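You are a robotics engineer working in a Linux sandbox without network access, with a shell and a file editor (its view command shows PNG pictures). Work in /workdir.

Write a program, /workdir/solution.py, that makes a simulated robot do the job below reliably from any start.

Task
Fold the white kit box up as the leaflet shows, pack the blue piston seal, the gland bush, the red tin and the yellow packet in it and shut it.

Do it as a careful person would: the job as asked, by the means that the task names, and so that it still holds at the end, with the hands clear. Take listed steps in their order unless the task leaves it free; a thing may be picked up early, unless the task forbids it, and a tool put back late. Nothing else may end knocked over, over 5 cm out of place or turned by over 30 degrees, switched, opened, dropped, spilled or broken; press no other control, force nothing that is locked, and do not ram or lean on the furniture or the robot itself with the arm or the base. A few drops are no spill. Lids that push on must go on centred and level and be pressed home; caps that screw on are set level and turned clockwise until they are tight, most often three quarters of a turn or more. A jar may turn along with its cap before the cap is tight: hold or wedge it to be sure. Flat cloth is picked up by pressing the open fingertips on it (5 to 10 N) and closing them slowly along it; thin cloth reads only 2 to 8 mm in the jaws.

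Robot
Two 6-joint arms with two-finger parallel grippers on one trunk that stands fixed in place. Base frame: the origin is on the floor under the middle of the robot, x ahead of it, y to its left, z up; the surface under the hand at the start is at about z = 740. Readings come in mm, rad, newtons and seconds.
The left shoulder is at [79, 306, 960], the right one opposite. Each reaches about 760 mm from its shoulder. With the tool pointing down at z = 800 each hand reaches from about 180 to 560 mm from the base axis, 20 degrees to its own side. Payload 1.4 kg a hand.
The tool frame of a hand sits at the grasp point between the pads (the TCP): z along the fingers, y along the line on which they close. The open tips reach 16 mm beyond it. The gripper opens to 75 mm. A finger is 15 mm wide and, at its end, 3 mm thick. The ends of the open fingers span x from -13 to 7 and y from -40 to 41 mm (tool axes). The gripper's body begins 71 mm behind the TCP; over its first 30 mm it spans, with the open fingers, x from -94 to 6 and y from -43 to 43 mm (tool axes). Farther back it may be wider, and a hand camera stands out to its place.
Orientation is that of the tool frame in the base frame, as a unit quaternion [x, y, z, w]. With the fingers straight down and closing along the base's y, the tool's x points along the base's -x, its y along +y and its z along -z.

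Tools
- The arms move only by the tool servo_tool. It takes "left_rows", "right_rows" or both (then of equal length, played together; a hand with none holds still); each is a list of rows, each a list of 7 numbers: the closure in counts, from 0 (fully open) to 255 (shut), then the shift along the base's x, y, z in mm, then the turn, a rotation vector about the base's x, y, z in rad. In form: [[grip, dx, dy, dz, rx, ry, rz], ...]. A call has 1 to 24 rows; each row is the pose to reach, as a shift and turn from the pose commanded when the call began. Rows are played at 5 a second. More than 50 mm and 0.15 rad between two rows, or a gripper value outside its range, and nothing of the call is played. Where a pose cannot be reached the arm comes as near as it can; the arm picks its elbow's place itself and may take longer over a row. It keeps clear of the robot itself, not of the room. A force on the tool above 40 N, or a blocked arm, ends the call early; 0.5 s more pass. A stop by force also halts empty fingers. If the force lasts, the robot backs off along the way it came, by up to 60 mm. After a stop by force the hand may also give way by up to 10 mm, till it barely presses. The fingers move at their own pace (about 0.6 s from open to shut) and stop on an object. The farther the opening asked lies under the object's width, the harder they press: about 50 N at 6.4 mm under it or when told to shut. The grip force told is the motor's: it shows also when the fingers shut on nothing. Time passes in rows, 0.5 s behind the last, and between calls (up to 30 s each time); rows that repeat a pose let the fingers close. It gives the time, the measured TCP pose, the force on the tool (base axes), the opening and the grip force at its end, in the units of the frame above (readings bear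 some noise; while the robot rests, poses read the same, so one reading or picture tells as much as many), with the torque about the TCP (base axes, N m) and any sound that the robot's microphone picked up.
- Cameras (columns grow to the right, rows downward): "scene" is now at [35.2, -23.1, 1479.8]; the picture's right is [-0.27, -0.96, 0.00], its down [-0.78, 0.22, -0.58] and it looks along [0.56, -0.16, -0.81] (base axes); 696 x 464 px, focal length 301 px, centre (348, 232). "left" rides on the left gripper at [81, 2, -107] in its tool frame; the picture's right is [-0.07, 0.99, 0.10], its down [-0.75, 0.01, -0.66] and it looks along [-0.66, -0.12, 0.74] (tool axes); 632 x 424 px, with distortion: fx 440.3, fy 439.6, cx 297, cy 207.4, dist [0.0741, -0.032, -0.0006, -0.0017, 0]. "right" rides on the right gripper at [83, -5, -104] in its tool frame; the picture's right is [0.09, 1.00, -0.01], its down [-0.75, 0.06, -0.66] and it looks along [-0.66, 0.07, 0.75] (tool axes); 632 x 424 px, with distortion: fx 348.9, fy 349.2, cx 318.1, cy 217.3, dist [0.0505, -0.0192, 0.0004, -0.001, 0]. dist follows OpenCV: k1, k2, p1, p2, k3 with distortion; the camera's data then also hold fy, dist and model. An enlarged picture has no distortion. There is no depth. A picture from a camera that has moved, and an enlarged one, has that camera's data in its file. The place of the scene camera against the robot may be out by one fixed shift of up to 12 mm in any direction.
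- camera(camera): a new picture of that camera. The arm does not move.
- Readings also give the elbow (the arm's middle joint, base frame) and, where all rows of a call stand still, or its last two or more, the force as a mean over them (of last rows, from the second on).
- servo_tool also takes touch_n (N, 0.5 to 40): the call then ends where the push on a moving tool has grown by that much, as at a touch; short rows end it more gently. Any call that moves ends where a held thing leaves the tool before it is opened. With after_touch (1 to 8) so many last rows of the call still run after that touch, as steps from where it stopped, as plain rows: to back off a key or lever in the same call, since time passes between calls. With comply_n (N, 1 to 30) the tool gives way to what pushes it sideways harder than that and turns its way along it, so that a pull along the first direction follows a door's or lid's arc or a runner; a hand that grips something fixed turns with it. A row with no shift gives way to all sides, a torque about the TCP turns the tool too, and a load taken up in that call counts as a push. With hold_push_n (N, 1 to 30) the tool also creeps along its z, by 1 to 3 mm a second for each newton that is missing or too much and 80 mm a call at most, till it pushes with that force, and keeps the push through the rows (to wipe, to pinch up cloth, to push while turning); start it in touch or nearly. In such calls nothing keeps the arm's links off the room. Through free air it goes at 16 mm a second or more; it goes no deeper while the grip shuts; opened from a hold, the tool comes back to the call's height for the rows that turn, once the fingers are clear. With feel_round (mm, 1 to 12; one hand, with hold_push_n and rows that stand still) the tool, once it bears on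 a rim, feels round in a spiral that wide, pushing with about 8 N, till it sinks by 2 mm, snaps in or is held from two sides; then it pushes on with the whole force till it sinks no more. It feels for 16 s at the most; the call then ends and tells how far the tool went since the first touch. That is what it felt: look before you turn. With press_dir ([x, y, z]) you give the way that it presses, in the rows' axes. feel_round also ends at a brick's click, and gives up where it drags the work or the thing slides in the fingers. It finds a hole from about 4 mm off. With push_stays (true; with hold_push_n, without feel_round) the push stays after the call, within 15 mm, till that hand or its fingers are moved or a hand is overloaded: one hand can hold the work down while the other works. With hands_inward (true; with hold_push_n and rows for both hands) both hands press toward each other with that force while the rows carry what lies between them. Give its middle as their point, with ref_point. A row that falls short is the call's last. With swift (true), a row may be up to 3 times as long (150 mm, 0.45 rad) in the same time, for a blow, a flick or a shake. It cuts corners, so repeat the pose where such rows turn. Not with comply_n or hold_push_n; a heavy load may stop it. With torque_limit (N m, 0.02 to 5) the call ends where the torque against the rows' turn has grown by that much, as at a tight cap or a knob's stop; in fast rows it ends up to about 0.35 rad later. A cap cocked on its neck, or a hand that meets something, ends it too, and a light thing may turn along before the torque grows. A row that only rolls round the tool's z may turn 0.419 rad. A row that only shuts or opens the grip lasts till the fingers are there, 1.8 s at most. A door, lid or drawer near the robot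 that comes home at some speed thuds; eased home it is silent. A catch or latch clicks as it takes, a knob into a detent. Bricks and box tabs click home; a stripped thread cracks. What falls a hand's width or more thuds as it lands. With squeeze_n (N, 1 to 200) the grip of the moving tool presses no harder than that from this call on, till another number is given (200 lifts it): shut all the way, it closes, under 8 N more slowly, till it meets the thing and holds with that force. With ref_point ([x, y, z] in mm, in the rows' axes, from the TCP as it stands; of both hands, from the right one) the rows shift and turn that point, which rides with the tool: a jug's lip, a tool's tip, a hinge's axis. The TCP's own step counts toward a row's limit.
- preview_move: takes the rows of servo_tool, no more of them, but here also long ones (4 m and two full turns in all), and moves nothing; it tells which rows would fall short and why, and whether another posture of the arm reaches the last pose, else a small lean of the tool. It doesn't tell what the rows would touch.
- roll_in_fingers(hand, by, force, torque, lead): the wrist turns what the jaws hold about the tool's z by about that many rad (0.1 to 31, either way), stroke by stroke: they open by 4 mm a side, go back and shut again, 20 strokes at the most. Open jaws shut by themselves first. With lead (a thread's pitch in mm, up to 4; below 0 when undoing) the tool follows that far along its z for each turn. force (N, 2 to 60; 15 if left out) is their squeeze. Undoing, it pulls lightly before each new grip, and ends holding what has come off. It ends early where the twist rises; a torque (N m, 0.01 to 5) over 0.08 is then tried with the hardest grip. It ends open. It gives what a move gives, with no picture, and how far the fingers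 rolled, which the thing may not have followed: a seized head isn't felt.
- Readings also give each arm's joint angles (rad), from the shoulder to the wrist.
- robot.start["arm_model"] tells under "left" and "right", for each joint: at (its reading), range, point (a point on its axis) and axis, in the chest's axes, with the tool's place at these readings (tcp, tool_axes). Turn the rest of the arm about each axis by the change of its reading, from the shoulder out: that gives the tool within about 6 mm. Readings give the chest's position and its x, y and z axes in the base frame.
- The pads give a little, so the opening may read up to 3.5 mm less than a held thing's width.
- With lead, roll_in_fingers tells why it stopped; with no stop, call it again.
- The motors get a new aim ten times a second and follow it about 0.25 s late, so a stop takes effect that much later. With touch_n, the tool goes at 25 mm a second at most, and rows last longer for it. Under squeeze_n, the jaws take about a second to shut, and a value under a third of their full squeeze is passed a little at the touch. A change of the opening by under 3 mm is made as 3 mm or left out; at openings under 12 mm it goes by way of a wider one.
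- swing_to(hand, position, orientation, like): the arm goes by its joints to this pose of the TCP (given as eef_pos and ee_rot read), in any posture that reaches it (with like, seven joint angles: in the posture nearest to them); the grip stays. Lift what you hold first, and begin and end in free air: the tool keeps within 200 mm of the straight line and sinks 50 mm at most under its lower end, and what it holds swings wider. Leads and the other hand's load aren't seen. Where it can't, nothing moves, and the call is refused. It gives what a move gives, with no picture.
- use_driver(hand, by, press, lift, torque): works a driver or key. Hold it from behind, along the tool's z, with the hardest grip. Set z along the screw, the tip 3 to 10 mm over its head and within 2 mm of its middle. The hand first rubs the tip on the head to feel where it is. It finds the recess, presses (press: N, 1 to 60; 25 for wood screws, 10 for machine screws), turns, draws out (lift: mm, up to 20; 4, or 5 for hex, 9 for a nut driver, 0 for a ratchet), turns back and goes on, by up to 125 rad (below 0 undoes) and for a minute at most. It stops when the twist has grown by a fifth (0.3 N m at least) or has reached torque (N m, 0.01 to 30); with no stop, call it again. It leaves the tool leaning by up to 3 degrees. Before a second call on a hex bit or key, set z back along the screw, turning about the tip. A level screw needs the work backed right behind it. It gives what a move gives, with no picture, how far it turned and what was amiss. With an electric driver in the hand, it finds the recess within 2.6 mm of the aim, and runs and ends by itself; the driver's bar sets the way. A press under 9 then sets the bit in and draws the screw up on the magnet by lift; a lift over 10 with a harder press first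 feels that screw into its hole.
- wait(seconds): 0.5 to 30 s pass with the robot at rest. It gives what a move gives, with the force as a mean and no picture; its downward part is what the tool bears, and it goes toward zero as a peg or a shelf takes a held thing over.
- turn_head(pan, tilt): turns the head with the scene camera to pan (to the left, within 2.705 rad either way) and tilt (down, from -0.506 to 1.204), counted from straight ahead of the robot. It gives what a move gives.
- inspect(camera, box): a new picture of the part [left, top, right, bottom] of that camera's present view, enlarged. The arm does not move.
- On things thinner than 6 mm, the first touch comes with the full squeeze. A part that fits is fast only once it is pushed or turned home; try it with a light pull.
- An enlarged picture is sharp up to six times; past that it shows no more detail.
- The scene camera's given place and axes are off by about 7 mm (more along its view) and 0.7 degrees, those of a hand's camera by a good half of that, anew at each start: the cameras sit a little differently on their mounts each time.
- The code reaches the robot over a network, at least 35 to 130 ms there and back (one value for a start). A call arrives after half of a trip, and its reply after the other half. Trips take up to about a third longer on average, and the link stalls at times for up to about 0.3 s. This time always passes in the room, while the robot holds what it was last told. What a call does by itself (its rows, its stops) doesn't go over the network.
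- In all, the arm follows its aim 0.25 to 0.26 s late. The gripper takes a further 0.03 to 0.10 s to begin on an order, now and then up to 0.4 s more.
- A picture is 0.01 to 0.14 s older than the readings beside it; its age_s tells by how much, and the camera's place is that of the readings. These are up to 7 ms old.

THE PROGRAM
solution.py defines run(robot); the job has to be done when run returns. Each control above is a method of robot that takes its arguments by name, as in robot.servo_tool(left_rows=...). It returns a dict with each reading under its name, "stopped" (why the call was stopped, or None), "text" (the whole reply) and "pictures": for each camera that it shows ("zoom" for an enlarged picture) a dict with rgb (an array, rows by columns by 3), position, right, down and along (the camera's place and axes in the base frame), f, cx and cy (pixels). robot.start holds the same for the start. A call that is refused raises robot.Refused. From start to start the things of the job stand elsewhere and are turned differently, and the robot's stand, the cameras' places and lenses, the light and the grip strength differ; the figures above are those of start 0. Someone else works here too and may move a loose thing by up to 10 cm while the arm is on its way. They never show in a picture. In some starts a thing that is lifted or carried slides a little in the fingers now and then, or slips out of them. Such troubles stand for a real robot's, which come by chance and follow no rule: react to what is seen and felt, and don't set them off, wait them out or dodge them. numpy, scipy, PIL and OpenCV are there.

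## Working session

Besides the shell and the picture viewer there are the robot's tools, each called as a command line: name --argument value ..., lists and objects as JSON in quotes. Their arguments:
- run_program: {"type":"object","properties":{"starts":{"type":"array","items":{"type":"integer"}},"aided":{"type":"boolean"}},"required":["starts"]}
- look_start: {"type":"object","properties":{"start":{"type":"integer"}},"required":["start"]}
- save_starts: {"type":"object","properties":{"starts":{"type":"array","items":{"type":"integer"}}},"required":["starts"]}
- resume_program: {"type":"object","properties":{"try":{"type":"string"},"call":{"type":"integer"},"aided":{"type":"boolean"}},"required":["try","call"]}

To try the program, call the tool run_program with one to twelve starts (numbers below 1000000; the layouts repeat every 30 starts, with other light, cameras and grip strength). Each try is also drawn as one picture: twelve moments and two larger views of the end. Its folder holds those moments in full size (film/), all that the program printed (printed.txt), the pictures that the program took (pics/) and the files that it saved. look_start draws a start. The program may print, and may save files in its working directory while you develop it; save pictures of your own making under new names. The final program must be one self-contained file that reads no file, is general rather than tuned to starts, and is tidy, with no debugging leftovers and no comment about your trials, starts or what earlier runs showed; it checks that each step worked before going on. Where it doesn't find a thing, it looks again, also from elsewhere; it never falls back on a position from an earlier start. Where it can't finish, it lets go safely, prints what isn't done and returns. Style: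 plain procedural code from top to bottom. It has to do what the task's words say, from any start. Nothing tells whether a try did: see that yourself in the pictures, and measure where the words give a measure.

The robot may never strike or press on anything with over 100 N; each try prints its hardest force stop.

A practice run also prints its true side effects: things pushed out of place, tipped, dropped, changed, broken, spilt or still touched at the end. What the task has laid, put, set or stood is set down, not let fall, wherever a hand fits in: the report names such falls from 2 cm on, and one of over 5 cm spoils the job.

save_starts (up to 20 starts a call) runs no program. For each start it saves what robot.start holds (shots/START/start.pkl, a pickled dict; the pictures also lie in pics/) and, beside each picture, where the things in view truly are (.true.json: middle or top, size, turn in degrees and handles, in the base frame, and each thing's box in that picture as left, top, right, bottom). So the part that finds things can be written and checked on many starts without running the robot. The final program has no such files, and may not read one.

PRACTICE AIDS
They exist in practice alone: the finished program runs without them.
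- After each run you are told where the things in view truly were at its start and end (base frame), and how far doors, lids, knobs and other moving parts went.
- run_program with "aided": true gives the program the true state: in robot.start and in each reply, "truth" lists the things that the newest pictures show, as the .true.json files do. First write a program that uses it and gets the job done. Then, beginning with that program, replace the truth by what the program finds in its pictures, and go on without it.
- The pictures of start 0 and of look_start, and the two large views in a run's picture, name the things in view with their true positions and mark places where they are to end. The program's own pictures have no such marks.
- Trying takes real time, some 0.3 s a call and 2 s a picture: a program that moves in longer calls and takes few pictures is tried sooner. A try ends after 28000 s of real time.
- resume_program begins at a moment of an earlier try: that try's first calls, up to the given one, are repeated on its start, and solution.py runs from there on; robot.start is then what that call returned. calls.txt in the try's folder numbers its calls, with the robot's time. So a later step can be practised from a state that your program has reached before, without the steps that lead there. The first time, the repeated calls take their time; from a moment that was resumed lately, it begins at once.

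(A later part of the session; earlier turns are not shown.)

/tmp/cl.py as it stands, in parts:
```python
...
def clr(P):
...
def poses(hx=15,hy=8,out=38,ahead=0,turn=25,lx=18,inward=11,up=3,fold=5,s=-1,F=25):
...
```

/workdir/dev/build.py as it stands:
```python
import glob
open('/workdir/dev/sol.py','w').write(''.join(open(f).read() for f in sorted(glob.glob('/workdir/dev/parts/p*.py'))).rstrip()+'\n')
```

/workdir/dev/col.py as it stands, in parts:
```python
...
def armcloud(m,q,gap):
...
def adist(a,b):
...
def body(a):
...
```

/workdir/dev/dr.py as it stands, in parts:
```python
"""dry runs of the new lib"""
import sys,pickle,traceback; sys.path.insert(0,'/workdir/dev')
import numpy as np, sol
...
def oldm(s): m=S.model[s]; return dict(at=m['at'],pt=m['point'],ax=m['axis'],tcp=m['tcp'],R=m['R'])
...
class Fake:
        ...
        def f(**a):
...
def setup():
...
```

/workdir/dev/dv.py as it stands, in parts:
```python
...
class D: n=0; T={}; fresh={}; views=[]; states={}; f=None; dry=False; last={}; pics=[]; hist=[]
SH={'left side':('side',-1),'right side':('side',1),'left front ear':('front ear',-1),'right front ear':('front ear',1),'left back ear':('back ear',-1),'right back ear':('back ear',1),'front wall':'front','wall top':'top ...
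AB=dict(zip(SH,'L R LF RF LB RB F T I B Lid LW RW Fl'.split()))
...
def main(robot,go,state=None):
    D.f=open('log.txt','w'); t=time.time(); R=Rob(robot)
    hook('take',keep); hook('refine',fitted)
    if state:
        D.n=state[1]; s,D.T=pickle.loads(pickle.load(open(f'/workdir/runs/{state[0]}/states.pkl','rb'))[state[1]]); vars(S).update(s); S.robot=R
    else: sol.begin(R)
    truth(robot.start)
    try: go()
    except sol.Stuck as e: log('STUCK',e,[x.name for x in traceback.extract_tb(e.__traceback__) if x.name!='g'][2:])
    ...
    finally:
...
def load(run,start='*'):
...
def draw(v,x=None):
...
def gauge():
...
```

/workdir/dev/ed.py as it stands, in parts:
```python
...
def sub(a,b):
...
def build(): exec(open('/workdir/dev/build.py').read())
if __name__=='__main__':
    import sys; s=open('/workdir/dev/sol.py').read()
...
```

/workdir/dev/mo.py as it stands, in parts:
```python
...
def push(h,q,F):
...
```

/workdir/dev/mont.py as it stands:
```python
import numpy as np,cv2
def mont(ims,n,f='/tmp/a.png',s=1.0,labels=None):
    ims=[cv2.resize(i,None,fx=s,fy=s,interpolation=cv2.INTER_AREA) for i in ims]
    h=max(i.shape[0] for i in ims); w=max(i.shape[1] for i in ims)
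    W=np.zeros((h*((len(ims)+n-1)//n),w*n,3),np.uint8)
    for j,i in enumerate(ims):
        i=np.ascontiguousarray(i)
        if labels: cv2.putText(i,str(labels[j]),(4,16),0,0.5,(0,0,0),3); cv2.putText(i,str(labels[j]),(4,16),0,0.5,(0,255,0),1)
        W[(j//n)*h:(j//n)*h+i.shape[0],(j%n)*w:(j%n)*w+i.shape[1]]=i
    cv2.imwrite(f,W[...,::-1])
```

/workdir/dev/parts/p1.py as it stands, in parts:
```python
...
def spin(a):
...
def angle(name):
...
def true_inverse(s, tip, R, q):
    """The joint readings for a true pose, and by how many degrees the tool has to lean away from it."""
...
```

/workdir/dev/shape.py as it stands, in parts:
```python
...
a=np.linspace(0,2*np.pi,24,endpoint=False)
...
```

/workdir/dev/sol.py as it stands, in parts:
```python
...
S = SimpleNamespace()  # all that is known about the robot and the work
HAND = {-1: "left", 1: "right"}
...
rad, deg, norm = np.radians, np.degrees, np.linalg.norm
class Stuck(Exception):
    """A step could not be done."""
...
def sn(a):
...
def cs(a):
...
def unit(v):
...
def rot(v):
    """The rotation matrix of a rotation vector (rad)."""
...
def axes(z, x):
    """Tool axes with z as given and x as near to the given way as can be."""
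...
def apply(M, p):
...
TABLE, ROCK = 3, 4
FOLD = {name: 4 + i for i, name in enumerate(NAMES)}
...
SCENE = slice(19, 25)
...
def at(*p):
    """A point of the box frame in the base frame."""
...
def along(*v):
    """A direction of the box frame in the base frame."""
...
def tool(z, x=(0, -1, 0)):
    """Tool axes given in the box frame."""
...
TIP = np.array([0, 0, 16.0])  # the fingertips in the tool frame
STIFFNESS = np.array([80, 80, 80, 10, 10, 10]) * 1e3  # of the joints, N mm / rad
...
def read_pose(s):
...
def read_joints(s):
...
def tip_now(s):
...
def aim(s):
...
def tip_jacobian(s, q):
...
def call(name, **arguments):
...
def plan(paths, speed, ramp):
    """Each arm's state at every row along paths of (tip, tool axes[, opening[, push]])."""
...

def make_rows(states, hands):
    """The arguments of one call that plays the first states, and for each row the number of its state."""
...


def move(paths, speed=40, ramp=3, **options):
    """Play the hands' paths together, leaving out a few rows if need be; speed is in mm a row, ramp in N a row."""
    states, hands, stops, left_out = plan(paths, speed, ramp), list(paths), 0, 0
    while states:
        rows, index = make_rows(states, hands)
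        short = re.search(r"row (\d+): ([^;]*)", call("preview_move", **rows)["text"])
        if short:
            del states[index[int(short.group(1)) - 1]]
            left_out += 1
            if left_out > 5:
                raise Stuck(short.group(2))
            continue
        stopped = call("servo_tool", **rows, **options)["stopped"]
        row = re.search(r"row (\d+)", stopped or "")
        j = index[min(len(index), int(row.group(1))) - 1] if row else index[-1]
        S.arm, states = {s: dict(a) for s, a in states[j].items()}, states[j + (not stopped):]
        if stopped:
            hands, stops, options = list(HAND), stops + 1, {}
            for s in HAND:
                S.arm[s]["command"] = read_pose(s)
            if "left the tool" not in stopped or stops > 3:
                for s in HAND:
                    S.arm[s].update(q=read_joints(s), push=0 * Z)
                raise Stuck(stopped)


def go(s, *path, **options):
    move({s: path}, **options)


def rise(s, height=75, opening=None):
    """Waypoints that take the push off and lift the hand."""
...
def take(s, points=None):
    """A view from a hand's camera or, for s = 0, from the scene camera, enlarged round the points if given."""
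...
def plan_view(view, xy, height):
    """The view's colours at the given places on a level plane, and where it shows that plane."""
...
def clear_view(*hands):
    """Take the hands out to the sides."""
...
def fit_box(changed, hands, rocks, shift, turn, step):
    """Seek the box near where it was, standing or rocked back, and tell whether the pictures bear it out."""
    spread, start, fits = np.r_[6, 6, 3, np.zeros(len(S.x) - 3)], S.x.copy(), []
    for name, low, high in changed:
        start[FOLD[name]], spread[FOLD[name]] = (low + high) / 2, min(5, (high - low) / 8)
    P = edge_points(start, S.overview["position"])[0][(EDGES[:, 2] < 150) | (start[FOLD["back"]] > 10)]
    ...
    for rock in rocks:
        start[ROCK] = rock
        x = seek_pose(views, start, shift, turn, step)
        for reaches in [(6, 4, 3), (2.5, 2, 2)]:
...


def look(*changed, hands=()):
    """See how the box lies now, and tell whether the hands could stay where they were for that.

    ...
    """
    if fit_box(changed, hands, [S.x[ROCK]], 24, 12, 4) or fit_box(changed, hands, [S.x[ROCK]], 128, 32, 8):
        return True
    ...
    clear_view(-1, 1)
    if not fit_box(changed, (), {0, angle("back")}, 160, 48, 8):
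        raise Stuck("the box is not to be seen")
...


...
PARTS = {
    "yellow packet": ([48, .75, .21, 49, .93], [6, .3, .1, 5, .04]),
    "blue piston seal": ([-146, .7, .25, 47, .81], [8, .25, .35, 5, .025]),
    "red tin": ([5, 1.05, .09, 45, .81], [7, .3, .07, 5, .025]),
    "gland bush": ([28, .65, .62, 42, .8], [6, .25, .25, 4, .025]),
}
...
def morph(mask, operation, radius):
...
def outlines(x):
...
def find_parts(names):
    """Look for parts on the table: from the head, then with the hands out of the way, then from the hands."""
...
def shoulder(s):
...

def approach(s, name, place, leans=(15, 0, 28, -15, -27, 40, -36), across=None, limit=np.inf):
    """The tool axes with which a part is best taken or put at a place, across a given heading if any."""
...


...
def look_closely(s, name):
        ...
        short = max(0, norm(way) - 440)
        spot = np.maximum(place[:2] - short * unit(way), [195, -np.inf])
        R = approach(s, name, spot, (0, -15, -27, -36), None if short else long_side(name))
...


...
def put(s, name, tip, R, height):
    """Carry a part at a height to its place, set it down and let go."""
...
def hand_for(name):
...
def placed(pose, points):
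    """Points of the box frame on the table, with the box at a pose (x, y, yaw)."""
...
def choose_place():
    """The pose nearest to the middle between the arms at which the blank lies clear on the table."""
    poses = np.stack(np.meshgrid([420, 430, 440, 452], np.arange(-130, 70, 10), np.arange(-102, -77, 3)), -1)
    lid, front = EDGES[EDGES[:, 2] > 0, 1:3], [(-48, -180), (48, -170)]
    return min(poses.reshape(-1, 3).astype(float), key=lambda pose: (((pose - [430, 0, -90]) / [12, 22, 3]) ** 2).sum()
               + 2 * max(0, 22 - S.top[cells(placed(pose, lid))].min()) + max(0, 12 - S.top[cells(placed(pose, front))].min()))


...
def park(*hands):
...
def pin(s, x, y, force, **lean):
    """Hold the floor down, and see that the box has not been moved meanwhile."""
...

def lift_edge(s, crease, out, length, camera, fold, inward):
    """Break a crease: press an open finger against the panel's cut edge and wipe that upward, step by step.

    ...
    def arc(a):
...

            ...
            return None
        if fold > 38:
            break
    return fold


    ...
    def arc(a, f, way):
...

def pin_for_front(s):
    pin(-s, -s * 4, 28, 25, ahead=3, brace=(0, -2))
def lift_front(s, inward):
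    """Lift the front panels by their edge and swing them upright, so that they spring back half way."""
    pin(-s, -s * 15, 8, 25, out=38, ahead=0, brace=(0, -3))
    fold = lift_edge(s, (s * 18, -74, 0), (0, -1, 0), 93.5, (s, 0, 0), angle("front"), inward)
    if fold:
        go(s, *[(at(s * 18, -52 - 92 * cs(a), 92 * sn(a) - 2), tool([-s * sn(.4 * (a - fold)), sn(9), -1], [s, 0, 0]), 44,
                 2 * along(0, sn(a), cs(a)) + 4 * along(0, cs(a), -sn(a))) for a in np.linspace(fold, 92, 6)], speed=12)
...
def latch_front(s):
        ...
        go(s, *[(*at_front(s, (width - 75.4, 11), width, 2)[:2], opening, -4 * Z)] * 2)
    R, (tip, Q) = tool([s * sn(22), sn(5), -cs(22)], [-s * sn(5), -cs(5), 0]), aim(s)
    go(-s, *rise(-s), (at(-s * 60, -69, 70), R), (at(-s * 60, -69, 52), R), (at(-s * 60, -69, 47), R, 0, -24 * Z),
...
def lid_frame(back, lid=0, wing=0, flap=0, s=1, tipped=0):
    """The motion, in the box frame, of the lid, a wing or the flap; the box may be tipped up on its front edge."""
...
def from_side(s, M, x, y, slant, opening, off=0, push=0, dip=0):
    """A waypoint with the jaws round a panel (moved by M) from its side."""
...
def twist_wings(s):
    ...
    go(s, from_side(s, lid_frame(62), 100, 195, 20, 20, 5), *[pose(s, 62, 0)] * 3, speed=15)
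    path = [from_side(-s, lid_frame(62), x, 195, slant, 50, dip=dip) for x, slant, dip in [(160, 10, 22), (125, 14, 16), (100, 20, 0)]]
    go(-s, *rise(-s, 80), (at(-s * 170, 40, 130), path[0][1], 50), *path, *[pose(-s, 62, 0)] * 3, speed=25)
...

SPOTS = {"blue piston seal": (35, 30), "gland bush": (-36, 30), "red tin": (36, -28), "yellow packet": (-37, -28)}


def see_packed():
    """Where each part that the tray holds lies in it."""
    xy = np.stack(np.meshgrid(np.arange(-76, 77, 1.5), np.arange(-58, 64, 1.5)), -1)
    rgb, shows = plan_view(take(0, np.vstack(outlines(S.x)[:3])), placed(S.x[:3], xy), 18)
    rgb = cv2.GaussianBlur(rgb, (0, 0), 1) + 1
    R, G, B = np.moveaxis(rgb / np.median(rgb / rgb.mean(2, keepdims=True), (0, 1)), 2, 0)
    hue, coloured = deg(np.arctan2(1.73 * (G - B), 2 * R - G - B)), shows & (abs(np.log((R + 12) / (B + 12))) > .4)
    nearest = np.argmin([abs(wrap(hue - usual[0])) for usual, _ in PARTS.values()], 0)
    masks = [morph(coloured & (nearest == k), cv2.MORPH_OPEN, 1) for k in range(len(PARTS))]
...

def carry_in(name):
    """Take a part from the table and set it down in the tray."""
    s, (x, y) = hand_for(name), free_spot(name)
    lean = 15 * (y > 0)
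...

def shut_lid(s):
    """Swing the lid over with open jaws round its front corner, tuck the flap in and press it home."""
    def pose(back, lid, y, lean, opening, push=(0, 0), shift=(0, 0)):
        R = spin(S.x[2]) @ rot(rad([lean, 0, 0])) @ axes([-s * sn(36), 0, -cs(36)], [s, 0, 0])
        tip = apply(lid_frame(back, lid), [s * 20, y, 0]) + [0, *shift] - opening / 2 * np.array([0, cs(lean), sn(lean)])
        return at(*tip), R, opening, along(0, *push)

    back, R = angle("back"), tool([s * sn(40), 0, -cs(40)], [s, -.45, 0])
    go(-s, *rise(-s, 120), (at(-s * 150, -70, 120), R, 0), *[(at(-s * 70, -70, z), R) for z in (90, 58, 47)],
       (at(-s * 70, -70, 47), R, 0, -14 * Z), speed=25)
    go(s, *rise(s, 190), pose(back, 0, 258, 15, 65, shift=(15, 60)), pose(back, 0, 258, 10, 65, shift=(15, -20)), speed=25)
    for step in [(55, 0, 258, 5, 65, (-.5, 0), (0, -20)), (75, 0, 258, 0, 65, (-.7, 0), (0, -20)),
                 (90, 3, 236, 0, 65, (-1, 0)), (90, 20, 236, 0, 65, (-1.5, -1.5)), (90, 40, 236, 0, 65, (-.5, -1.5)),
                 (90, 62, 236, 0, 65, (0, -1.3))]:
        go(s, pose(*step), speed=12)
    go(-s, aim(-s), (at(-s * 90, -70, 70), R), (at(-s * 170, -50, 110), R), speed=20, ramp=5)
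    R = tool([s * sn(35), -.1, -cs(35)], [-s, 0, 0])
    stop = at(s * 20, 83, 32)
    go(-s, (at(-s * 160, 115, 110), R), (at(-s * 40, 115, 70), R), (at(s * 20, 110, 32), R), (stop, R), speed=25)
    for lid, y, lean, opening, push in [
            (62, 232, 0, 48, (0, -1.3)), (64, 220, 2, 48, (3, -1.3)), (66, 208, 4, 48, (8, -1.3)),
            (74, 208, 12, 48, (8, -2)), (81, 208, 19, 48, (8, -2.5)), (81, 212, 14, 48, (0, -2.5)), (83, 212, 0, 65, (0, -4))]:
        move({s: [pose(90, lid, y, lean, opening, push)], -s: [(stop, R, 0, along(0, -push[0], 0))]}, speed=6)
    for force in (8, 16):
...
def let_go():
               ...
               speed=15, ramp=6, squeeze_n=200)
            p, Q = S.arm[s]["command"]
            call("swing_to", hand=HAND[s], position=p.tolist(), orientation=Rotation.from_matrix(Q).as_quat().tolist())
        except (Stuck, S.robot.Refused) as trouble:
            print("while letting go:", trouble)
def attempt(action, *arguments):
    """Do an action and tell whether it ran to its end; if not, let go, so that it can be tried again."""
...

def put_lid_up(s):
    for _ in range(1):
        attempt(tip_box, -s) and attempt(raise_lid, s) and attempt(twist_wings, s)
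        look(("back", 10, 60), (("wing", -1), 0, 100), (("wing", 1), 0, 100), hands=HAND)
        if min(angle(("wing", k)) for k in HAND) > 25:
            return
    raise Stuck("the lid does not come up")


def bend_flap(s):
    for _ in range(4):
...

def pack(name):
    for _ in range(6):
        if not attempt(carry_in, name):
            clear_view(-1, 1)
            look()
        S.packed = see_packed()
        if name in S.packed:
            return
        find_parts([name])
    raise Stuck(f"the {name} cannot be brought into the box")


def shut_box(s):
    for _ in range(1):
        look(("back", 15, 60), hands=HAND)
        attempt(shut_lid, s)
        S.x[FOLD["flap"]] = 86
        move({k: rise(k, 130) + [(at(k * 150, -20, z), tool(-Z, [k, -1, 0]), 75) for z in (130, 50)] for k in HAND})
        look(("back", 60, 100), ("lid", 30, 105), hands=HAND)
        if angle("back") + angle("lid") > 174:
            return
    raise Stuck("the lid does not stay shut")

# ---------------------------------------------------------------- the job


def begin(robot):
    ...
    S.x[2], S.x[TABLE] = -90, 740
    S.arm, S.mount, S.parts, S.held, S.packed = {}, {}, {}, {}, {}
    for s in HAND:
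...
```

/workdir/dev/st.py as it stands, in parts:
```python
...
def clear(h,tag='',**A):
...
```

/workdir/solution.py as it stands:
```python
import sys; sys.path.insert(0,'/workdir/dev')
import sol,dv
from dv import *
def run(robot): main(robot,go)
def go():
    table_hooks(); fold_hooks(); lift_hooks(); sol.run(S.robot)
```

```bash
cd /workdir && python3 - <<'E'
import sys; sys.path.insert(0,'dev')
from ed import *
put('''
def move(paths, speed=40, ramp=3, **options):
    """Play the hands' paths together, leaving out a few rows if need be; speed is in mm a row, ramp in N a row."""
    states, hands, stops, left_out = plan(paths, speed, ramp), list(paths), 0, 0
    at_rest = {s: read_pose(s) for s in HAND if s not in paths}
    while states:
        rows, index = make_rows(states, hands)
        short = re.search(r"row (\\d+): ([^;]*)", call("preview_move", **rows)["text"])
        if short:
            del states[index[int(short.group(1)) - 1]]
            left_out += 1
            if left_out > 5:
                raise Stuck(short.group(2))
            continue
        stopped = call("servo_tool", **rows, **options)["stopped"]
        row = re.search(r"row (\\d+)", stopped or "")
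        j = index[min(len(index), int(row.group(1))) - 1] if row else index[-1]
        S.arm, states = {s: dict(a) for s, a in states[j].items()}, states[j + (not stopped):]
        if stopped:
            hands, stops, options, S.unsure = list(HAND), stops + 1, {}, set(HAND)
            for s in HAND:
                S.arm[s]["command"] = at_rest.get(s, read_pose(s))
            if "left the tool" not in stopped or stops > 3:
                for s in HAND:
                    S.arm[s].update(q=read_joints(s), push=0 * Z)
                raise Stuck(stopped)
    for s in S.unsure & set(paths):
        if S.arm[s]["gap"] > 70 and aim(s)[0][2] > S.x[TABLE] + 60:
            command_afresh(s)
''')
put('''
def command_afresh(s):
    """After a stop, the pose that rows count from is known only roughly; this pins it down again."""
    p, R = S.arm[s]["command"]
    S.unsure.discard(s)
    call("swing_to", hand=HAND[s], position=p.tolist(), orientation=Rotation.from_matrix(R).as_quat().tolist())
''',after='make_rows')
sub('''            p, Q = S.arm[s]["command"]
            call("swing_to", hand=HAND[s], position=p.tolist(), orientation=Rotation.from_matrix(Q).as_quat().tolist())
''','''            command_afresh(s)
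''')
sub("S.arm, S.mount, S.parts, S.held, S.packed = {}, {}, {}, {}, {}","S.arm, S.mount, S.parts, S.held, S.unsure = {}, {}, {}, {}, set()")
sub('''        if fold > 38:
            break
    return fold
''','''        if fold > 38:
            return fold
''')
sub("pin(-s, -s * 15, 8, 25, out=38, ahead=0, brace=(0, -3))","pin(-s, -s * 18, 14, 25, out=41, ahead=0, turn=20, brace=(0, -3))")
sub("np.arange(-102, -77, 3)), -1)","np.arange(-102, -83, 3)), -1)")
sub("pose - [430, 0, -90]","pose - [430, 0, -96]")
sub('''    R = tool([s * sn(35), -.1, -cs(35)], [-s, 0, 0])
    stop = at(s * 20, 83, 32)''','''    R = tool([s * sn(42), -.2, -cs(42)], [-s, -.25, 0])
    stop = at(s * 18, 83, 32)''')
put('''
def see_packed():
    """Which points of TRAY are covered by something coloured."""
    rgb, shows = plan_view(take(0, np.vstack(outlines(S.x)[:3])), placed(S.x[:3], TRAY), 18)
    light = np.log(cv2.GaussianBlur(rgb, (0, 0), 1) + 12)
    warmth = light[..., 0] - light[..., 2]
    return binary_fill_holes(morph(shows & (abs(warmth - np.median(warmth)) > .4), cv2.MORPH_OPEN, 1))
''')
put('''
def free_spot(name, taken):
    """The part's corner of the tray or, if something has come to lie there, the freest place near a corner."""
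    spots = [np.add(spot, (x, y)) for spot in SPOTS.values() for x in (-6, 0, 6) for y in (-6, 0, 6)]
    return min(spots, key=lambda spot: (norm(TRAY[taken] - spot, axis=1) < 26).sum() + norm(spot - SPOTS[name]))
''')
sub('''"yellow packet": (-37, -28)}
''','''"yellow packet": (-37, -28)}
TRAY = np.stack(np.meshgrid(np.arange(-76, 77, 1.5), np.arange(-58, 64, 1.5)), -1)
''')
sub("def carry_in(name):","def carry_in(name, spot):")
sub("s, (x, y) = hand_for(name), free_spot(name)","s, (x, y) = hand_for(name), spot")
put('''
def pack(name):
    taken = see_packed()
    for _ in range(6):
        if not attempt(carry_in, name, free_spot(name, taken)):
            clear_view(-1, 1)
            look()
        if see_packed().sum() > taken.sum() + 250:
            return
        find_parts([name])
    raise Stuck(f"the {name} cannot be brought into the box")
''')
sub('''        spot = np.maximum(place[:2] - short * unit(way), [195, -np.inf])''','''        spot = np.maximum(shoulder(s) + np.clip(norm(way), 160, 440) * unit(way), [205, -np.inf])''')
sub("leans=(15, 0, 28, -15, -27, 40, -36)","leans=(15, 0, 28, -15, -27, 40, -36, -45)")
E
cat > dev/au.py <<'E'
"""clearance audit of the whole fold with the calibrations of real runs"""
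import sys,pickle,glob,traceback; sys.path.insert(0,'/workdir/dev')
import dr,dv,sol,numpy as np
from sol import *
from col import armcloud,adist,sub,body
from multiprocessing import Pool
B={}
def check(rows,every=3):
    tag=[x.name for x in traceback.extract_stack() if x.filename.endswith('sol.py') and x.name not in('go','move','hold','settle','pin_for_front')]; tag=tag[0]+('.'+tag[-1] if len(tag)>1 else '')
    for i in sorted(set(range(0,len(rows),every))|{len(rows)-1}):
        st=rows[i]; qc={s:a['q']+tip_jacobian(s,a['q'])@a['push']/STIFFNESS for s,a in st.items()}
        C=[armcloud(dr.oldm(s),qc[s],st[s]['gap']) for s in HAND]; ks=['w1','w5','w6','cam','fore']
        for kind,v in [('cmd',adist(sub(C[0],ks),sub(C[1],ks))),('body',min(body(c) for c in C))]:
            B[tag,kind]=min(B.get((tag,kind),v),v)
dr.check=check
def fakelift(s,crease,out,length,camera,fold,inward):
    out=along(*out); arc=lambda a:cs(a)*out+sn(a)*Z; R=axes(-arc(81),along(*camera)); o=at(*crease)-22*arc(-9)
    sol.go(s,*rise(s),(o+(length+11)*out+75*Z,R,44),(o+(length+11)*out,R),*[(o+length*arc(a),R,44,4*arc(a+90)-inward*arc(a)) for a in (0,15,30)]); return 39
fakelift.__code__=fakelift.__code__.replace(co_filename='sol.py',co_name='lift_edge')
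def seq(which):
    def t(f,*a):
        try: f(*a)
        except Stuck as e: B[f.__name__,'IK']=(-1,str(e)[-30:])
    F=lambda **k:[S.x.__setitem__(FOLD[n],v) for n,v in k.items()]
    if 't' in which:
        for s in (-1,1): t(lift_side,s,12); t(fold_side,s)
        for s in (1,-1): t(fold_ears,s)
    if 'f' in which:
        t(lift_front,-1,13); t(look_at_front,-1); F(front=42); t(crease_top,-1); t(look_at_front,-1); t(raise_front,-1); F(front=42,top=25); t(look_at_front,-1); t(roll_front,-1); t(latch_front,-1)
    if 'l' in which:
        t(tip_box,-1); t(raise_lid,1); t(twist_wings,1); F(back=37); S.x[2]+=4; t(twist_flap,1); F(back=34)
        for s in (-1,1): t(park,s); t(lay_lid,-s); t(fold_wing,s); t(let_lid_up,-s)
        t(park,-1); t(set_tray_down,1); t(park,1); t(shut_lid,-1)
def one(a):
    d,pose,which=a; B.clear(); dr.setup(); st=pickle.load(open(d+'/states.pkl','rb')); s=pickle.loads(st[max(st)])[0]
    S.x[25:]=s['x'][25:]; S.x[3]=s['x'][3]; S.model=s['model']; S.x[:3]=pose; S.lid_place=np.array([352,pose[1]/2,-90.])
    sol.look=lambda *a,**k:True; sol.lift_edge=fakelift; sol.plan=dr._plan; park(-1,1); sol.plan=dr.cplan
    seq(which); return dict(B)
if __name__=='__main__':
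    which=sys.argv[1]; poses=eval(sys.argv[2]); ds=[f'/workdir/runs/083_start{n}' for n in (3,7,10,2)]
    J=[(d,p,which) for p in poses for d in ds]
    with Pool(8) as P: R=P.map(one,J)
    for k in dict.fromkeys(k for r in R for k in r):
        v=[r.get(k,(99,))[0] for r in R]
        if min(v)<(27 if k[1]=='body' else 24): print(k,v,min(r[k] for r in R if k in r)[1:])
E
nproc; time python3 dev/au.py tfl "[(430,0,-92),(425,-10,-100),(420,-130,-102)]"
```

```text
2
('lift_front.lift_edge', 'cmd') [15, 32, 26, 31, 30, 47, 41, 46, 19, 28, 24, 29] ('w5', 'fore')
('lift_front', 'cmd') [17, 32, 26, 34, 34, 48, 44, 50, 20, 29, 25, 29] ('w5', 'fore')
('latch_front', 'cmd') [18, 41, 35, 39, 24, 44, 39, 43, 26, 38, 36, 41] ('w5', 'w6')
('latch_front', 'body') [45, 66, 55, 58, 23, 42, 31, 36, 24, 39, 31, 35] ('cam',)
real	0m19.872s
user	0m38.737s
sys	0m0.350s
```

```bash
cd /workdir && python3 - <<'E'
import sys; sys.path.insert(0,'dev')
from ed import *
sub("pin(-s, -s * 18, 14, 25, out=41, ahead=0, turn=20, brace=(0, -3))","pin(-s, -s * 18, 18, 25, out=43, ahead=-2, turn=12, brace=(0, -3))")
sub("lift_edge(s, (s * 18, -74, 0)","lift_edge(s, (s * 20, -74, 0)")
sub("at(s * 18, -52 - 92 * cs(a)","at(s * 20, -52 - 92 * cs(a)")
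sub("tool([s * sn(22), sn(5), -cs(22)], [-s * sn(5), -cs(5), 0])","tool([s * sn(26), sn(4), -cs(26)], [-s * sn(8), -cs(8), 0])")
E
python3 dev/au.py f "[(430,0,-92),(425,-10,-100),(420,-130,-102)]"
cat > /tmp/w.py <<'E'
import sys; sys.path.insert(0,'/tmp')
from cl import *
dv.load(83,10); vars(S).update(pickle.loads(dv.D.states[317])[0]); S.x[2]=-96
for kw in [{},dict(hx=18,hy=18,out=43,ahead=-2,turn=12,lx=20)]:
    P=poses(**kw); tip,R,g,push=P[1]; print(clr(P)[0],clr(poses(fold=38,**kw))[0])
    pts=np.vstack([v for v in PARTS.values()]+[FI,FI*[1,-1,1]]); pts=((tip-R@TIP+pts@R.T)-at(0,0,0))@spin(S.x[2])
    d=np.hypot(pts[:,0]-86.5,np.maximum(pts[:,2]-45,0)); d=np.hypot(d,np.maximum(abs(pts[:,1])-71,0)); print('wall',d.min(),pts[d.argmin()],'low',pts[pts[:,0]>90][:,2].min())
    q,l=true_inverse(1,tip,R,S.arm[1]['q']); print(deg(q))
E
python3 /tmp/w.py
```

```text
('latch_front', 'cmd') [19, 45, 39, 41, 25, 46, 40, 44, 27, 42, 40, 42] ('w5', 'w6')
('latch_front', 'body') [46, 66, 56, 60, 23, 42, 31, 36, 26, 40, 31, 36] ('cam',)
(20, 'fp', 'cam') (42, 'fp', 'cam')
wall 4.085071027579432 [82.5 11.7 45.9] low 44.12238111852196
[24.4 51.5 92.8 12.4 59.6 18.3]
(24, 'fp', 'cam') (45, 'fp', 'cam')
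wall 0.10272131169264753 [86.4 38.2 41.3] low 35.254295352427334
[20.9 55.2 90.  12.5 53.2 26.4]
```

```bash
cd /workdir && sed -i 's/for kw in \[{},.*/for kw in [dict(hx=9,hy=18,out=43,ahead=-2,turn=12,lx=20),dict(hx=9,hy=20,out=43,ahead=-3,turn=22,lx=20),dict(hx=4,hy=20,out=43,ahead=-3,turn=12,lx=20)]:/' /tmp/w.py && python3 /tmp/w.py; python3 - <<'E'
import sys; sys.path.insert(0,'dev')
from ed import *
sub("pin(-s, -s * 18, 18, 25, out=43, ahead=-2, turn=12, brace=(0, -3))","pin(-s, -s * 9, 20, 25, out=43, ahead=-3, turn=18, brace=(0, -3))")
E
python3 dev/au.py f "[(430,0,-92),(425,-10,-100),(420,-130,-102)]"
```

```text
(18, 'fp', 'cam') (38, 'fp', 'cam')
wall 1.1183519744028285 [85.7 19.1 45.8] low 35.254295352427334
[21.9 55.7 88.9 12.3 53.5 27.6]
(31, 'fp', 'cam') (52, 'fp', 'cam')
wall 1.1341341540606387 [85.6 26.1 45.6] low 35.34048391298529
[22.2 56.3 86.5 14.9 53.1 19.8]
(20, 'fp', 'cam') (35, 'fp', 'cam')
wall 0.08010812980232629 [86.6 62.6 43.1] low 35.19029157256887
[22.2 57.1 85.9 14.7 53.1 27.4]
('lift_front.lift_edge', 'cmd') [19, 35, 30, 35, 35, 51, 46, 53, 23, 33, 27, 31] ('w5', 'fore')
('lift_front', 'cmd') [20, 36, 31, 36, 38, 52, 47, 54, 25, 34, 28, 31] ('w5', 'fore')
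('latch_front', 'cmd') [19, 45, 39, 41, 25, 46, 40, 44, 27, 42, 40, 42] ('w5', 'w6')
('latch_front', 'body') [46, 66, 56, 60, 23, 42, 31, 36, 26, 40, 31, 36] ('cam',)
```

```bash
cd /workdir && python3 - <<'E'
import sys; sys.path.insert(0,'dev')
from ed import *
sub("pin(-s, -s * 9, 20, 25, out=43, ahead=-3, turn=18, brace=(0, -3))","pin(-s, -s * 12, 20, 25, out=41, ahead=-3, turn=18, brace=(0, -3))")
E
cat dev/rl.py; sed -n '/^def refine/,$p' dev/parts/p2.py | head -5; python3 dev/ed.py visible_edges refine support seek_pose seek_angle; python3 - <<'E'
import sys,pickle; sys.path.insert(0,'/workdir/dev')
import dv,sol,numpy as np,cv2
from sol import *
from mont import mont
V=dv.load(83,1)
W=[v for v in V if v['n']>=678]; print([(v['n'],v['side'],round(v.get('share',0),2)) for v in W])
mont([dv.draw(v) for v in [W[0]]+W[-3:]],2,s=.8)
E
```

```text
"""replay looks: rl.py run start [n,..]"""
import sys,pickle,time; sys.path.insert(0,'/workdir/dev')
import dv,sol,numpy as np
from dv import D,S
from mont import mont
def replay(run,start,only=None,edit=None,quiet=False):
    V={v['n']:v for v in dv.load(run,start)}; ims=[]
    for n,a,k,x in pickle.load(open(D.dir+'/looks.pkl','rb')):
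        if only and not any(0<o-n<=1+len(k.get('hands',[])) for o in only): continue
        S.x=x.copy(); q=[V[n+1+i] for i in range(1+len(k.get('hands',[]))) if n+1+i in V]; vs=list(q)
        if edit: a,k=edit(n,a,k)
        def take(*b):
            if not q: raise sol.Stuck()
            return q.pop(0)
        sol.take=take; sol.let_go=take; t=time.time(); D.T=vs[-1]['T']; ok=''
        try: sol.look(*a,**k)
        except sol.Stuck: S.x=D.fit; ok='FAIL'
        out=['%s%d/%d'%(dv.AB[t],round(sol.angle(nm)),round(D.T[t]['now'])) for t,nm in dv.SH.items() if t in D.T and nm in[c[0] for c in a] and (not quiet or abs(sol.angle(nm)-D.T[t]['now'])>7)]
        if out or ok or not quiet: print(start,vs[-1]['n'],ok,'%.2f'%D.share,dv.gauge()[:3],*out,*(['rock%d'%S.x[4]] if S.x[4] else []),end=' ; ')
        ims+=[dv.draw(v,S.x) for v in vs]
    print()
    if only: mont(ims,3,s=.8)
dv.hook('refine',lambda r,*a,**k:(setattr(D,'share',r[2]),setattr(D,'fit',r[0])))
if __name__=='__main__':
    a=sys.argv[1:]; replay(int(a[0]),a[1],[int(x) for x in a[2].split(',')] if len(a)>2 else None)
def refine(views, x, cov, reaches=(4, 3, 2, 1.2, 1.2), start=None, play=.5):
    """Fit the state to the views' edges (reaches in mm). Gives the state, its covariance and the share that fits."""
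    n, prior = len(x), np.r_[x, np.zeros(6 * len(views))]
    wobble = [(play + .15 * v["load"] if v["side"] else .05) * np.array([1, 1, 1, .3, .3, .3]) for v in views]
    P = np.diag(np.r_[np.zeros(n), np.concatenate(wobble) ** 2])
def visible_edges(view, x, eye, R):
    """The edge points that the view should show: indices, points, image normals, and whether the cut face shows."""
    P, D, out = edge_points(x, eye)
    u = project(view, eye, R, P)
    crease = EDGES[:, 5].astype(int)
    k = np.flatnonzero(in_picture(view, u) & ((P - eye) @ R[:, 2] > 40) & ((crease == 0) | (x[crease] > 25)))
    k = k[~hidden(view, eye, P[k])]
    for i, M in enumerate(np.linalg.inv(panel_frames(x))):
        a, b = apply(M, eye) - CARD * Z, apply(M, P[k]) - CARD * Z
        hit = a[:2] + (b[:, :2] - a[:2]) * (a[2] / (a[2] - b[:, 2] + 1e-9))[:, None]
        col, row = np.clip(hit + [140.5, 180.5], 0, [279, 479]).astype(int).T
        k = k[(LABELS[row, col] != i) | (b[:, 2] * np.sign(a[2]) > -.5)]
    t = unit(project(view, eye, R, P[k] + D[k]) - u[k])
    n = np.c_[t[:, 1], -t[:, 0]]
    n *= np.where(((project(view, eye, R, P[k] + out[k]) - u[k]) * n).sum(1) < 0, -1, 1)[:, None]
    return k, P[k], n, (crease[k] == 0) & ((unit(eye - P[k]) * out[k]).sum(1) > .15)
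def refine(views, x, cov, reaches=(4, 3, 2, 1.2, 1.2), start=None, play=.5):
    """Fit the state to the views' edges (reaches in mm). Gives the state, its covariance and the share that fits."""
    n, prior = len(x), np.r_[x, np.zeros(6 * len(views))]
    wobble = [(play + .15 * v["load"] if v["side"] else .05) * np.array([1, 1, 1, .3, .3, .3]) for v in views]
    P = np.diag(np.r_[np.zeros(n), np.concatenate(wobble) ** 2])
    P[:n, :n] = cov
    y = np.concatenate([x if start is None else start] + [v.get("wobble", np.zeros(6)) for v in views])
    loose = [i for i in range(SCENE.start) if cov[i, i] > 0]
    for reach in reaches:
        H, g, shown, fitting = np.zeros_like(P), np.zeros(len(y)), np.zeros(len(NAMES)), np.zeros(len(NAMES))
        for i, view in enumerate(views):
            own = slice(n + 6 * i, n + 6 * i + 6)
            view["wobble"] = y[own]
            eye, R = camera_pose(view, y)
            pixels = max(2, reach * pixels_per_mm(view))
            k, seen, normal, found = measure_edges(view, y, eye, R, pixels)
            points = edge_points(y, eye)[0][k]
            miss = ((seen - project(view, eye, R, points)) * normal).sum(1)
            J = np.zeros((len(k), len(y)))
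            for j in loose + list(np.r_[ARM.get(view["side"], SCENE), own]):
                z = y + .01 * (np.arange(len(y)) == j)
                if j in loose:
                    u = project(view, eye, R, edge_points(z, eye)[0][k])
                else:
                    u = project(view, *camera_pose(view, z, z[own]), points)
                J[:, j] = (miss - ((seen - u) * normal).sum(1)) / .01
            weight = found * (abs(J).max(1, initial=0) < 200) * np.where(EDGES[k, 5] > 0, .1, .5) \
                / (1 + (miss / (.3 * pixels)) ** 2)
            H += J.T @ (J * weight[:, None])
            g += J.T @ (weight * (miss + J @ (y - prior)))
            panel, cut = EDGES[k, 0].astype(int), EDGES[k, 5] == 0
            shown += np.bincount(panel, cut, len(NAMES))
            fitting += np.bincount(panel, cut & found & (abs(miss) < .7 * pixels), len(NAMES))
        after = np.linalg.solve(np.eye(len(y)) + P @ H, P)
        y = prior + after @ g
    return y[:n], (after + after.T)[:n, :n] / 2, fitting.sum() / (shown.sum() + 10)
def support(view, x, slack, motions=None, panels=None):
    """How well a view's edges bear out the state x (slack in mm), for each rigid motion of the box."""
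    eye, R = camera_pose(view, x)
    k, P, n, _ = visible_edges(view, x, eye, R)
    weight = np.where(EDGES[k, 5] > 0, .5, 1)
    if panels is not None:
        keep = np.isin(EDGES[k, 0], panels)
        crowding = np.exp((unit(P[keep] - eye) @ unit(P - eye).T - 1) * ((P - eye) ** 2).sum(1) / 2.5 ** 2).sum(1)
        P, n, weight = P[keep], n[keep], 1 / crowding
    maps = edge_maps(view, slack * pixels_per_mm(view))
    way = np.round(np.arctan2(n[:, 1], n[:, 0]) / np.pi * 8).astype(int) % 8
    P = P[None] if motions is None else P @ motions[:, :3, :3].transpose(0, 2, 1) + motions[:, None, :3, 3]
    u = project(view, eye, R, P)
    inside = in_picture(view, u, 1)
    u = np.where(inside[..., None], u + .5, 0).astype(int)
    return ((maps[way, u[..., 1], u[..., 0]] - .25) * inside) @ weight
def seek_pose(views, x, shift, turn, step):
    """The state with the box moved to where the views show it, at most shift mm and turn degrees away."""
    shifts = np.arange(-shift, shift + .1, step)
    shifts = np.stack(np.meshgrid(shifts, shifts), -1).reshape(-1, 2)
    motions = np.tile(np.eye(4), (len(shifts), 1, 1))
    motions[:, :2, 3] = shifts
    best = -np.inf, x
    for a in np.arange(-turn, turn + .1, step / 2):
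        y = x.copy()
        y[2] += a
        score = sum(support(view, y, step, motions) for view in views)
        y[:2] += shifts[score.argmax()]
        best = max(best, (score.max(), y), key=lambda b: b[0])
    return best[1]
def seek_angle(views, x, name, low, high):
    """The state with one fold at the angle that the views show. A box on its lid rocks with its back wall."""
    family = [name]
    for other, panel in PANELS.items():
        family += [other] * (panel[0] in family)
    tried = np.tile(x, (int((high - low) / (1 if name in ("back", "lid") else 2.5)) + 1, 1))
    tried[:, FOLD[name]] = np.linspace(low, high, len(tried))
    if name == "back" and x[ROCK]:
        tried[:, ROCK], family = tried[:, FOLD[name]], NAMES
    scores = [sum(support(view, y, 2, panels=[NAMES.index(k) for k in family])[0] for view in views) for y in tried]
    return tried[np.argmax(scores - .3 * np.linspace(-1, 1, len(tried)) ** 2)]
[(678, 0, np.float64(0.52)), (713, 0, np.float64(0.46)), (714, 1, np.float64(0.46)), (715, 0, np.float64(0.47)), (716, 1, np.float64(0.47)), (725, 0, np.float64(0.65)), (734, 0, np.float64(0.28)), (735, 0, np.float64(0.39)), (744, 0, np.float64(0.36))]
```

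View /tmp/a.png

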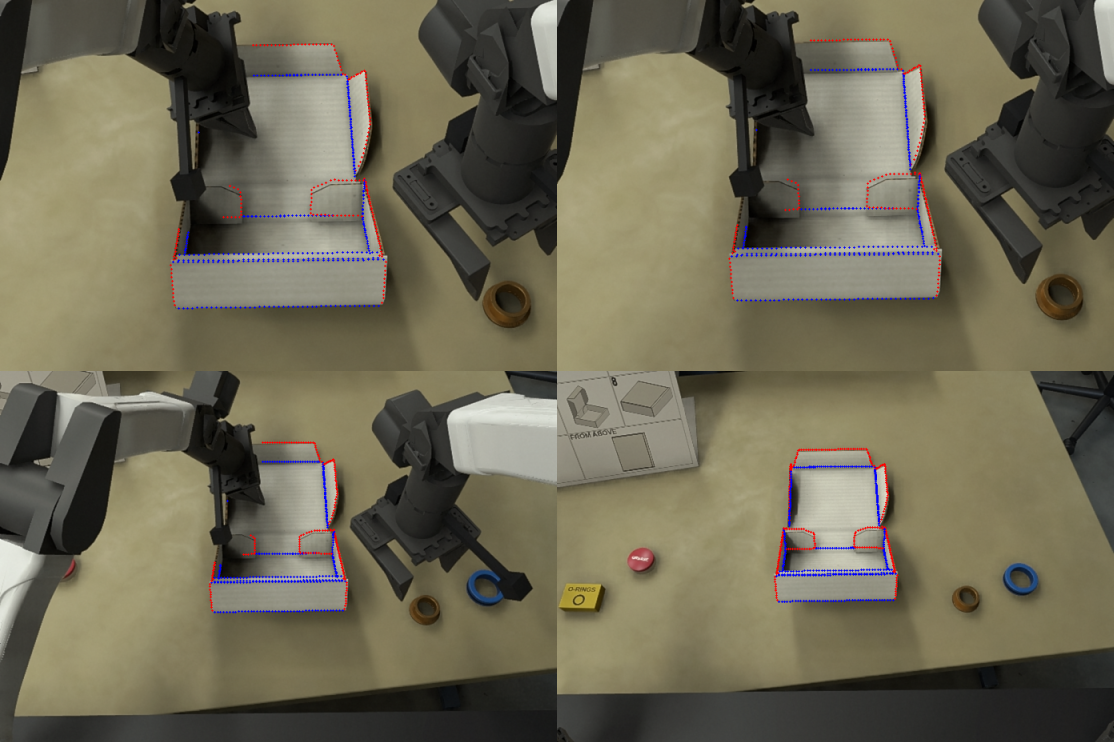

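```bash
cd /workdir && cat > /tmp/sh.py <<'E'
import sys,pickle,time; sys.path.insert(0,'/workdir/dev')
import rl,dv,sol,numpy as np
from dv import D,S
from multiprocessing import Pool
def one(a):
    run,start,lo=a
    V={v['n']:v for v in dv.load(run,start)}; o=[]
    for n,a,k,x in pickle.load(open(D.dir+'/looks.pkl','rb')):
        if n<lo or len(o)>11: continue
        S.x=x.copy(); q=[V[n+1+i] for i in range(1+len(k.get('hands',[])))]; D.T=q[-1]['T']; old=q[0].get('share',0)
        sol.take=lambda *b:q.pop(0)
        sol.fit_box(a,k.get('hands',()),[S.x[4]],24,12,4); S.x=D.fit
        e=max((abs(sol.angle(nm)-D.T[t]['now']),dv.AB[t]) for t,nm in dv.SH.items() if t in D.T and nm not in('top','inner'))
        o.append('%d:%d>%d e%.0f %s%.0f'%(n,old*100,D.share*100,np.hypot(*dv.gauge()[:2]),e[1],e[0]))
    return start,o
with Pool(2) as P:
    for st,o in P.map(one,eval(sys.argv[1])): print(st,' | '.join(o))
E
python3 - <<'E'
import sys; sys.path.insert(0,'dev')
from ed import *
sub('''    spread, start, fits = np.r_[6, 6, 3, np.zeros(len(S.x) - 3)], S.x.copy(), []
''','''    spread, start, fits = np.r_[6, 6, 3, np.zeros(len(S.x) - 3)], S.x.copy(), []
    spread[ROCK:SCENE.start] = abs(start[ROCK:SCENE.start]) > 10
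''')
E
time python3 /tmp/sh.py "[(83,1,560),(83,12,600),(83,18,500),(83,3,600)]"
```

```text
1 564:68>85 e3 RB2 | 569:64>83 e3 RB2 | 585:74>80 e2 Lid5 | 593:59>87 e13 RB3 | 622:65>78 e13 LW3 | 634:55>90 e12 LW3 | 665:57>82 e12 LW3 | 677:51>86 e12 LW3 | 712:46>69 e12 LW3 | 733:28>63 e9 RB4
12 602:76>85 e3 LB2 | 607:84>83 e2 RB1 | 623:82>81 e3 Lid6 | 631:77>91 e13 RB1 | 658:74>87 e13 LW3 | 670:74>88 e13 LW3 | 711:73>87 e13 LW3 | 723:50>86 e13 LW3 | 754:73>86 e13 LW3 | 764:38>48 e7 LW3 | 798:71>84 e13 LW3 | 808:43>44 e4 B4
18 502:70>83 e3 LB2 | 507:73>71 e3 LW3 | 522:74>76 e3 Lid5 | 530:66>85 e11 L2 | 557:77>83 e11 L2 | 569:51>87 e11 L4 | 598:52>87 e11 L4 | 608:38>85 e11 L4 | 640:51>82 e11 L4 | 650:29>86 e10 L4 | 680:60>84 e11 L3 | 692:41>84 e10 L4
3 608:81>81 e3 LB1 | 613:82>82 e3 F1 | 629:78>77 e4 Lid6 | 637:84>85 e11 Fl1 | 662:68>74 e12 Fl1 | 674:84>91 e12 Fl3 | 705:30>33 e4 RW28 | 726:71>85 e11 Fl3 | 755:63>80 e11 Fl3 | 769:61>78 e3 Fl3 | 795:67>76 e3 Fl3 | 843:66>76 e3 Fl3
real	0m38.805s
user	1m14.922s
sys	0m1.644s
```

```bash
cd /workdir && python3 - <<'E'
import sys; sys.path.insert(0,'dev')
from ed import *
sub('''        start[ROCK] = rock
''','''        start[ROCK], start[FOLD["back"]] = rock, rock or start[FOLD["back"]]
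''')
sub('''    if fit_box(changed, hands, [S.x[ROCK]], 24, 12, 4) or fit_box(changed, hands, [S.x[ROCK]], 128, 32, 8):''',
'''    rocks = {S.x[ROCK], .88 * S.x[ROCK]}
    if fit_box(changed, hands, rocks, 24, 12, 4) or fit_box(changed, hands, rocks, 128, 32, 8):''')
sub('''    if not fit_box(changed, (), {0, angle("back")}, 160, 48, 8):''','''    if not fit_box(changed, (), {k * angle("back") * (angle("back") > 10) for k in (0, .88, 1)}, 160, 48, 8):''')
put('''
def at_corner(s, back, lid, y, lean, opening, push=(0, 0), shift=(0, 0)):
    """A waypoint with open jaws round the corner of lid and flap, one fingertip on the lid at y."""
    R = spin(S.x[2]) @ rot(rad([lean, 0, 0])) @ axes([-s * sn(36), 0, -cs(36)], [s, 0, 0])
    tip = apply(lid_frame(back, lid), [s * 20, y, 0]) + [0, *shift] - opening / 2 * np.array([0, cs(lean), sn(lean)])
    return at(*tip), R, opening, along(0, *push)


def swing_lid_over(s):
    """Bring the lid over the tray while the other hand holds that down by a corner."""
    back, lid, R = angle("back"), angle("lid"), tool([s * sn(40), 0, -cs(40)], [s, -.45, 0])
    if back + lid > 130:
        go(s, *rise(s, 150), *[at_corner(s, back, lid, 236, 0, 65, shift=(0, z)) for z in (50, 0)], speed=20)
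        return
    go(-s, *rise(-s, 120), (at(-s * 150, -70, 120), R, 0), *[(at(-s * 70, -70, z), R) for z in (90, 58, 47)],
       (at(-s * 70, -70, 47), R, 0, -14 * Z), speed=25)
    go(s, *rise(s, 190), at_corner(s, back, lid, 258, 15, 65, shift=(15, 60)),
       at_corner(s, back, lid, 258, 10, 65, shift=(15, -20)), speed=25)
    for step in [(55, 0, 258, 5, 65, (-.5, 0), (0, -20)), (75, 0, 258, 0, 65, (-.7, 0), (0, -20)),
                 (90, 3, 236, 0, 65, (-1, 0)), (90, 20, 236, 0, 65, (-1.5, -1.5)), (90, 40, 236, 0, 65, (-.5, -1.5)),
                 (90, 62, 236, 0, 65, (0, -1.3))]:
        if step[0] + step[1] > back + lid:
            go(s, at_corner(s, *step), speed=12)
    go(-s, aim(-s), (at(-s * 90, -70, 70), R), (at(-s * 170, -50, 110), R), speed=20, ramp=5)
''',after='carry_in')
put('''
def shut_lid(s):
    """Bend the flap under against the other hand, lower it behind the front wall and press the lid home."""
    def against_stop(lid, y, lean, opening, push):
        move({s: [at_corner(s, 90, lid, y, lean, opening, push)], -s: [(stop, R, 0, along(0, -push[0], 0))]}, speed=6)

    swing_lid_over(s)
    stop, R = at(s * 18, 83, 32), tool([s * sn(42), -.2, -cs(42)], [-s, -.25, 0])
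    go(-s, *rise(-s, 110), (at(-s * 160, 115, 110), R, 0), (at(-s * 40, 115, 70), R), (at(s * 20, 110, 32), R), (stop, R),
       speed=25)
    for force in (8, 10, 12):
        for step in [(62, 232, 0, 48, (0, -1.3)), (64, 220, 2, 48, (3, -1.3)), (66, 208, 4, 48, (force, -1.3)),
                     (74, 208, 12, 48, (force, -2)), (81, 208, 19, 48, (force, -2.5))]:
            against_stop(*step)
        if tip_now(s)[2] < aim(s)[0][2] + 7:
            break
    against_stop(81, 212, 14, 48, (0, -2.5))
    against_stop(83, 212, 0, 65, (0, -4))
    for force in (8, 16):
        move({s: [at_corner(s, 90, 90, 212, -3, 65, (0, -force))] * 2, -s: [(stop, R, 0, along(0, -force / 3, 0))]}, speed=6)
    go(-s, (at(s * 20, 110, 32), R), (at(-s * 160, 115, 150), R))
    go(s, *rise(s, 130))
''')
put('''
def shut_box(s):
    look(("back", 15, 60), hands=HAND)
    for _ in range(3):
        attempt(shut_lid, s)
        S.x[FOLD["flap"]] = 86
        move({k: rise(k, 130) + [(at(k * 150, -20, z), tool(-Z, [k, -1, 0]), 75) for z in (130, 50)] for k in HAND})
        if not fit_box([("back", 60, 100), ("lid", 30, 105)], HAND, [0], 24, 12, 4):
            look(("back", 25, 95), ("lid", 0, 100), ("flap", 10, 90), hands=HAND)
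        if angle("back") + angle("lid") > 174:
            return
    raise Stuck("the lid does not stay shut")
''')
put('''
def take_lid(s):
    """Get open jaws round a wing of the lid, which already stands up."""
    pin(-s, -s * 32, -15, 20, out=30, ahead=13, turn=70)
    M = lid_frame(angle("back"), wing=angle(("wing", s)), s=s)
    path = [from_side(s, M, x, 195, 10, 50, dip=20) for x in (160, 130, 100)]
    go(s, *rise(s, 150), *path, speed=25)
''',after='raise_lid')
put('''
def put_lid_up(s):
    for _ in range(4):
        if attempt(take_lid, s) if angle("back") > 20 else attempt(tip_box, -s) and attempt(raise_lid, s):
            attempt(twist_wings, s)
        look(("back", 0, 70), (("wing", -1), 0, 100), (("wing", 1), 0, 100), hands=HAND)
        if min(angle(("wing", k)) for k in HAND) > 25:
            return
    raise Stuck("the lid does not come up")
''')
sub("path = [from_side(-s, lid_frame(62), x, 195, slant, 50, dip=dip) for x, slant, dip in [(160, 10, 22), (125, 14, 16), (100, 20, 0)]]",
'''M = lid_frame(62, wing=angle(("wing", -s)), s=-s)
    path = [from_side(-s, M, x, 195, slant, 50, dip=dip) for x, slant, dip in [(160, 10, 22), (125, 14, 16), (100, 20, 0)]]''')
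import sol,numpy as np
from sol import *
import dv; dv.load(83,9)
print((at_corner(-1,90,81,208,19,48)[0]-at(0,0,0))@spin(S.x[2]))
E
sed -i 's/\[S.x\[4\]\],24/{S.x[4],.88*S.x[4]},24/' /tmp/sh.py; python3 /tmp/sh.py "[(83,1,700),(83,12,720)]";  python3 /tmp/sh.py "[(83,1,0),(83,14,0)]"
```

```text
[-20.  -36.3  54. ]
1 712:46>82 e12 LW3 | 733:28>87 e13 LW3
12 723:50>87 e13 LW3 | 754:73>86 e13 LW3 | 764:38>88 e13 LW3 | 798:71>84 e13 LW3 | 808:43>91 e13 LW3 | 842:68>84 e13 LW3 | 852:46>89 e13 LW3 | 894:63>81 e14 B3
1 206:92>92 e3 RB0 | 225:93>93 e3 L0 | 247:92>92 e4 RB0 | 281:91>91 e3 LF1 | 287:94>94 e4 L1 | 308:94>94 e4 R1 | 324:94>96 e4 R1 | 358:86>85 e3 RB1 | 362:88>87 e3 RB1 | 381:80>83 e3 RF2 | 387:82>83 e3 RB3 | 406:73>78 e3 RF2
14 265:93>93 e13 RB0 | 284:95>95 e13 L0 | 308:94>94 e12 L0 | 342:85>85 e12 LF1 | 348:92>91 e12 LB1 | 369:91>93 e12 LF1 | 389:78>80 e13 R3 | 423:88>89 e13 RB1 | 427:89>91 e12 RB1 | 446:76>75 e12 RF3 | 452:80>79 e12 RF3 | 471:80>82 e12 RF3
```

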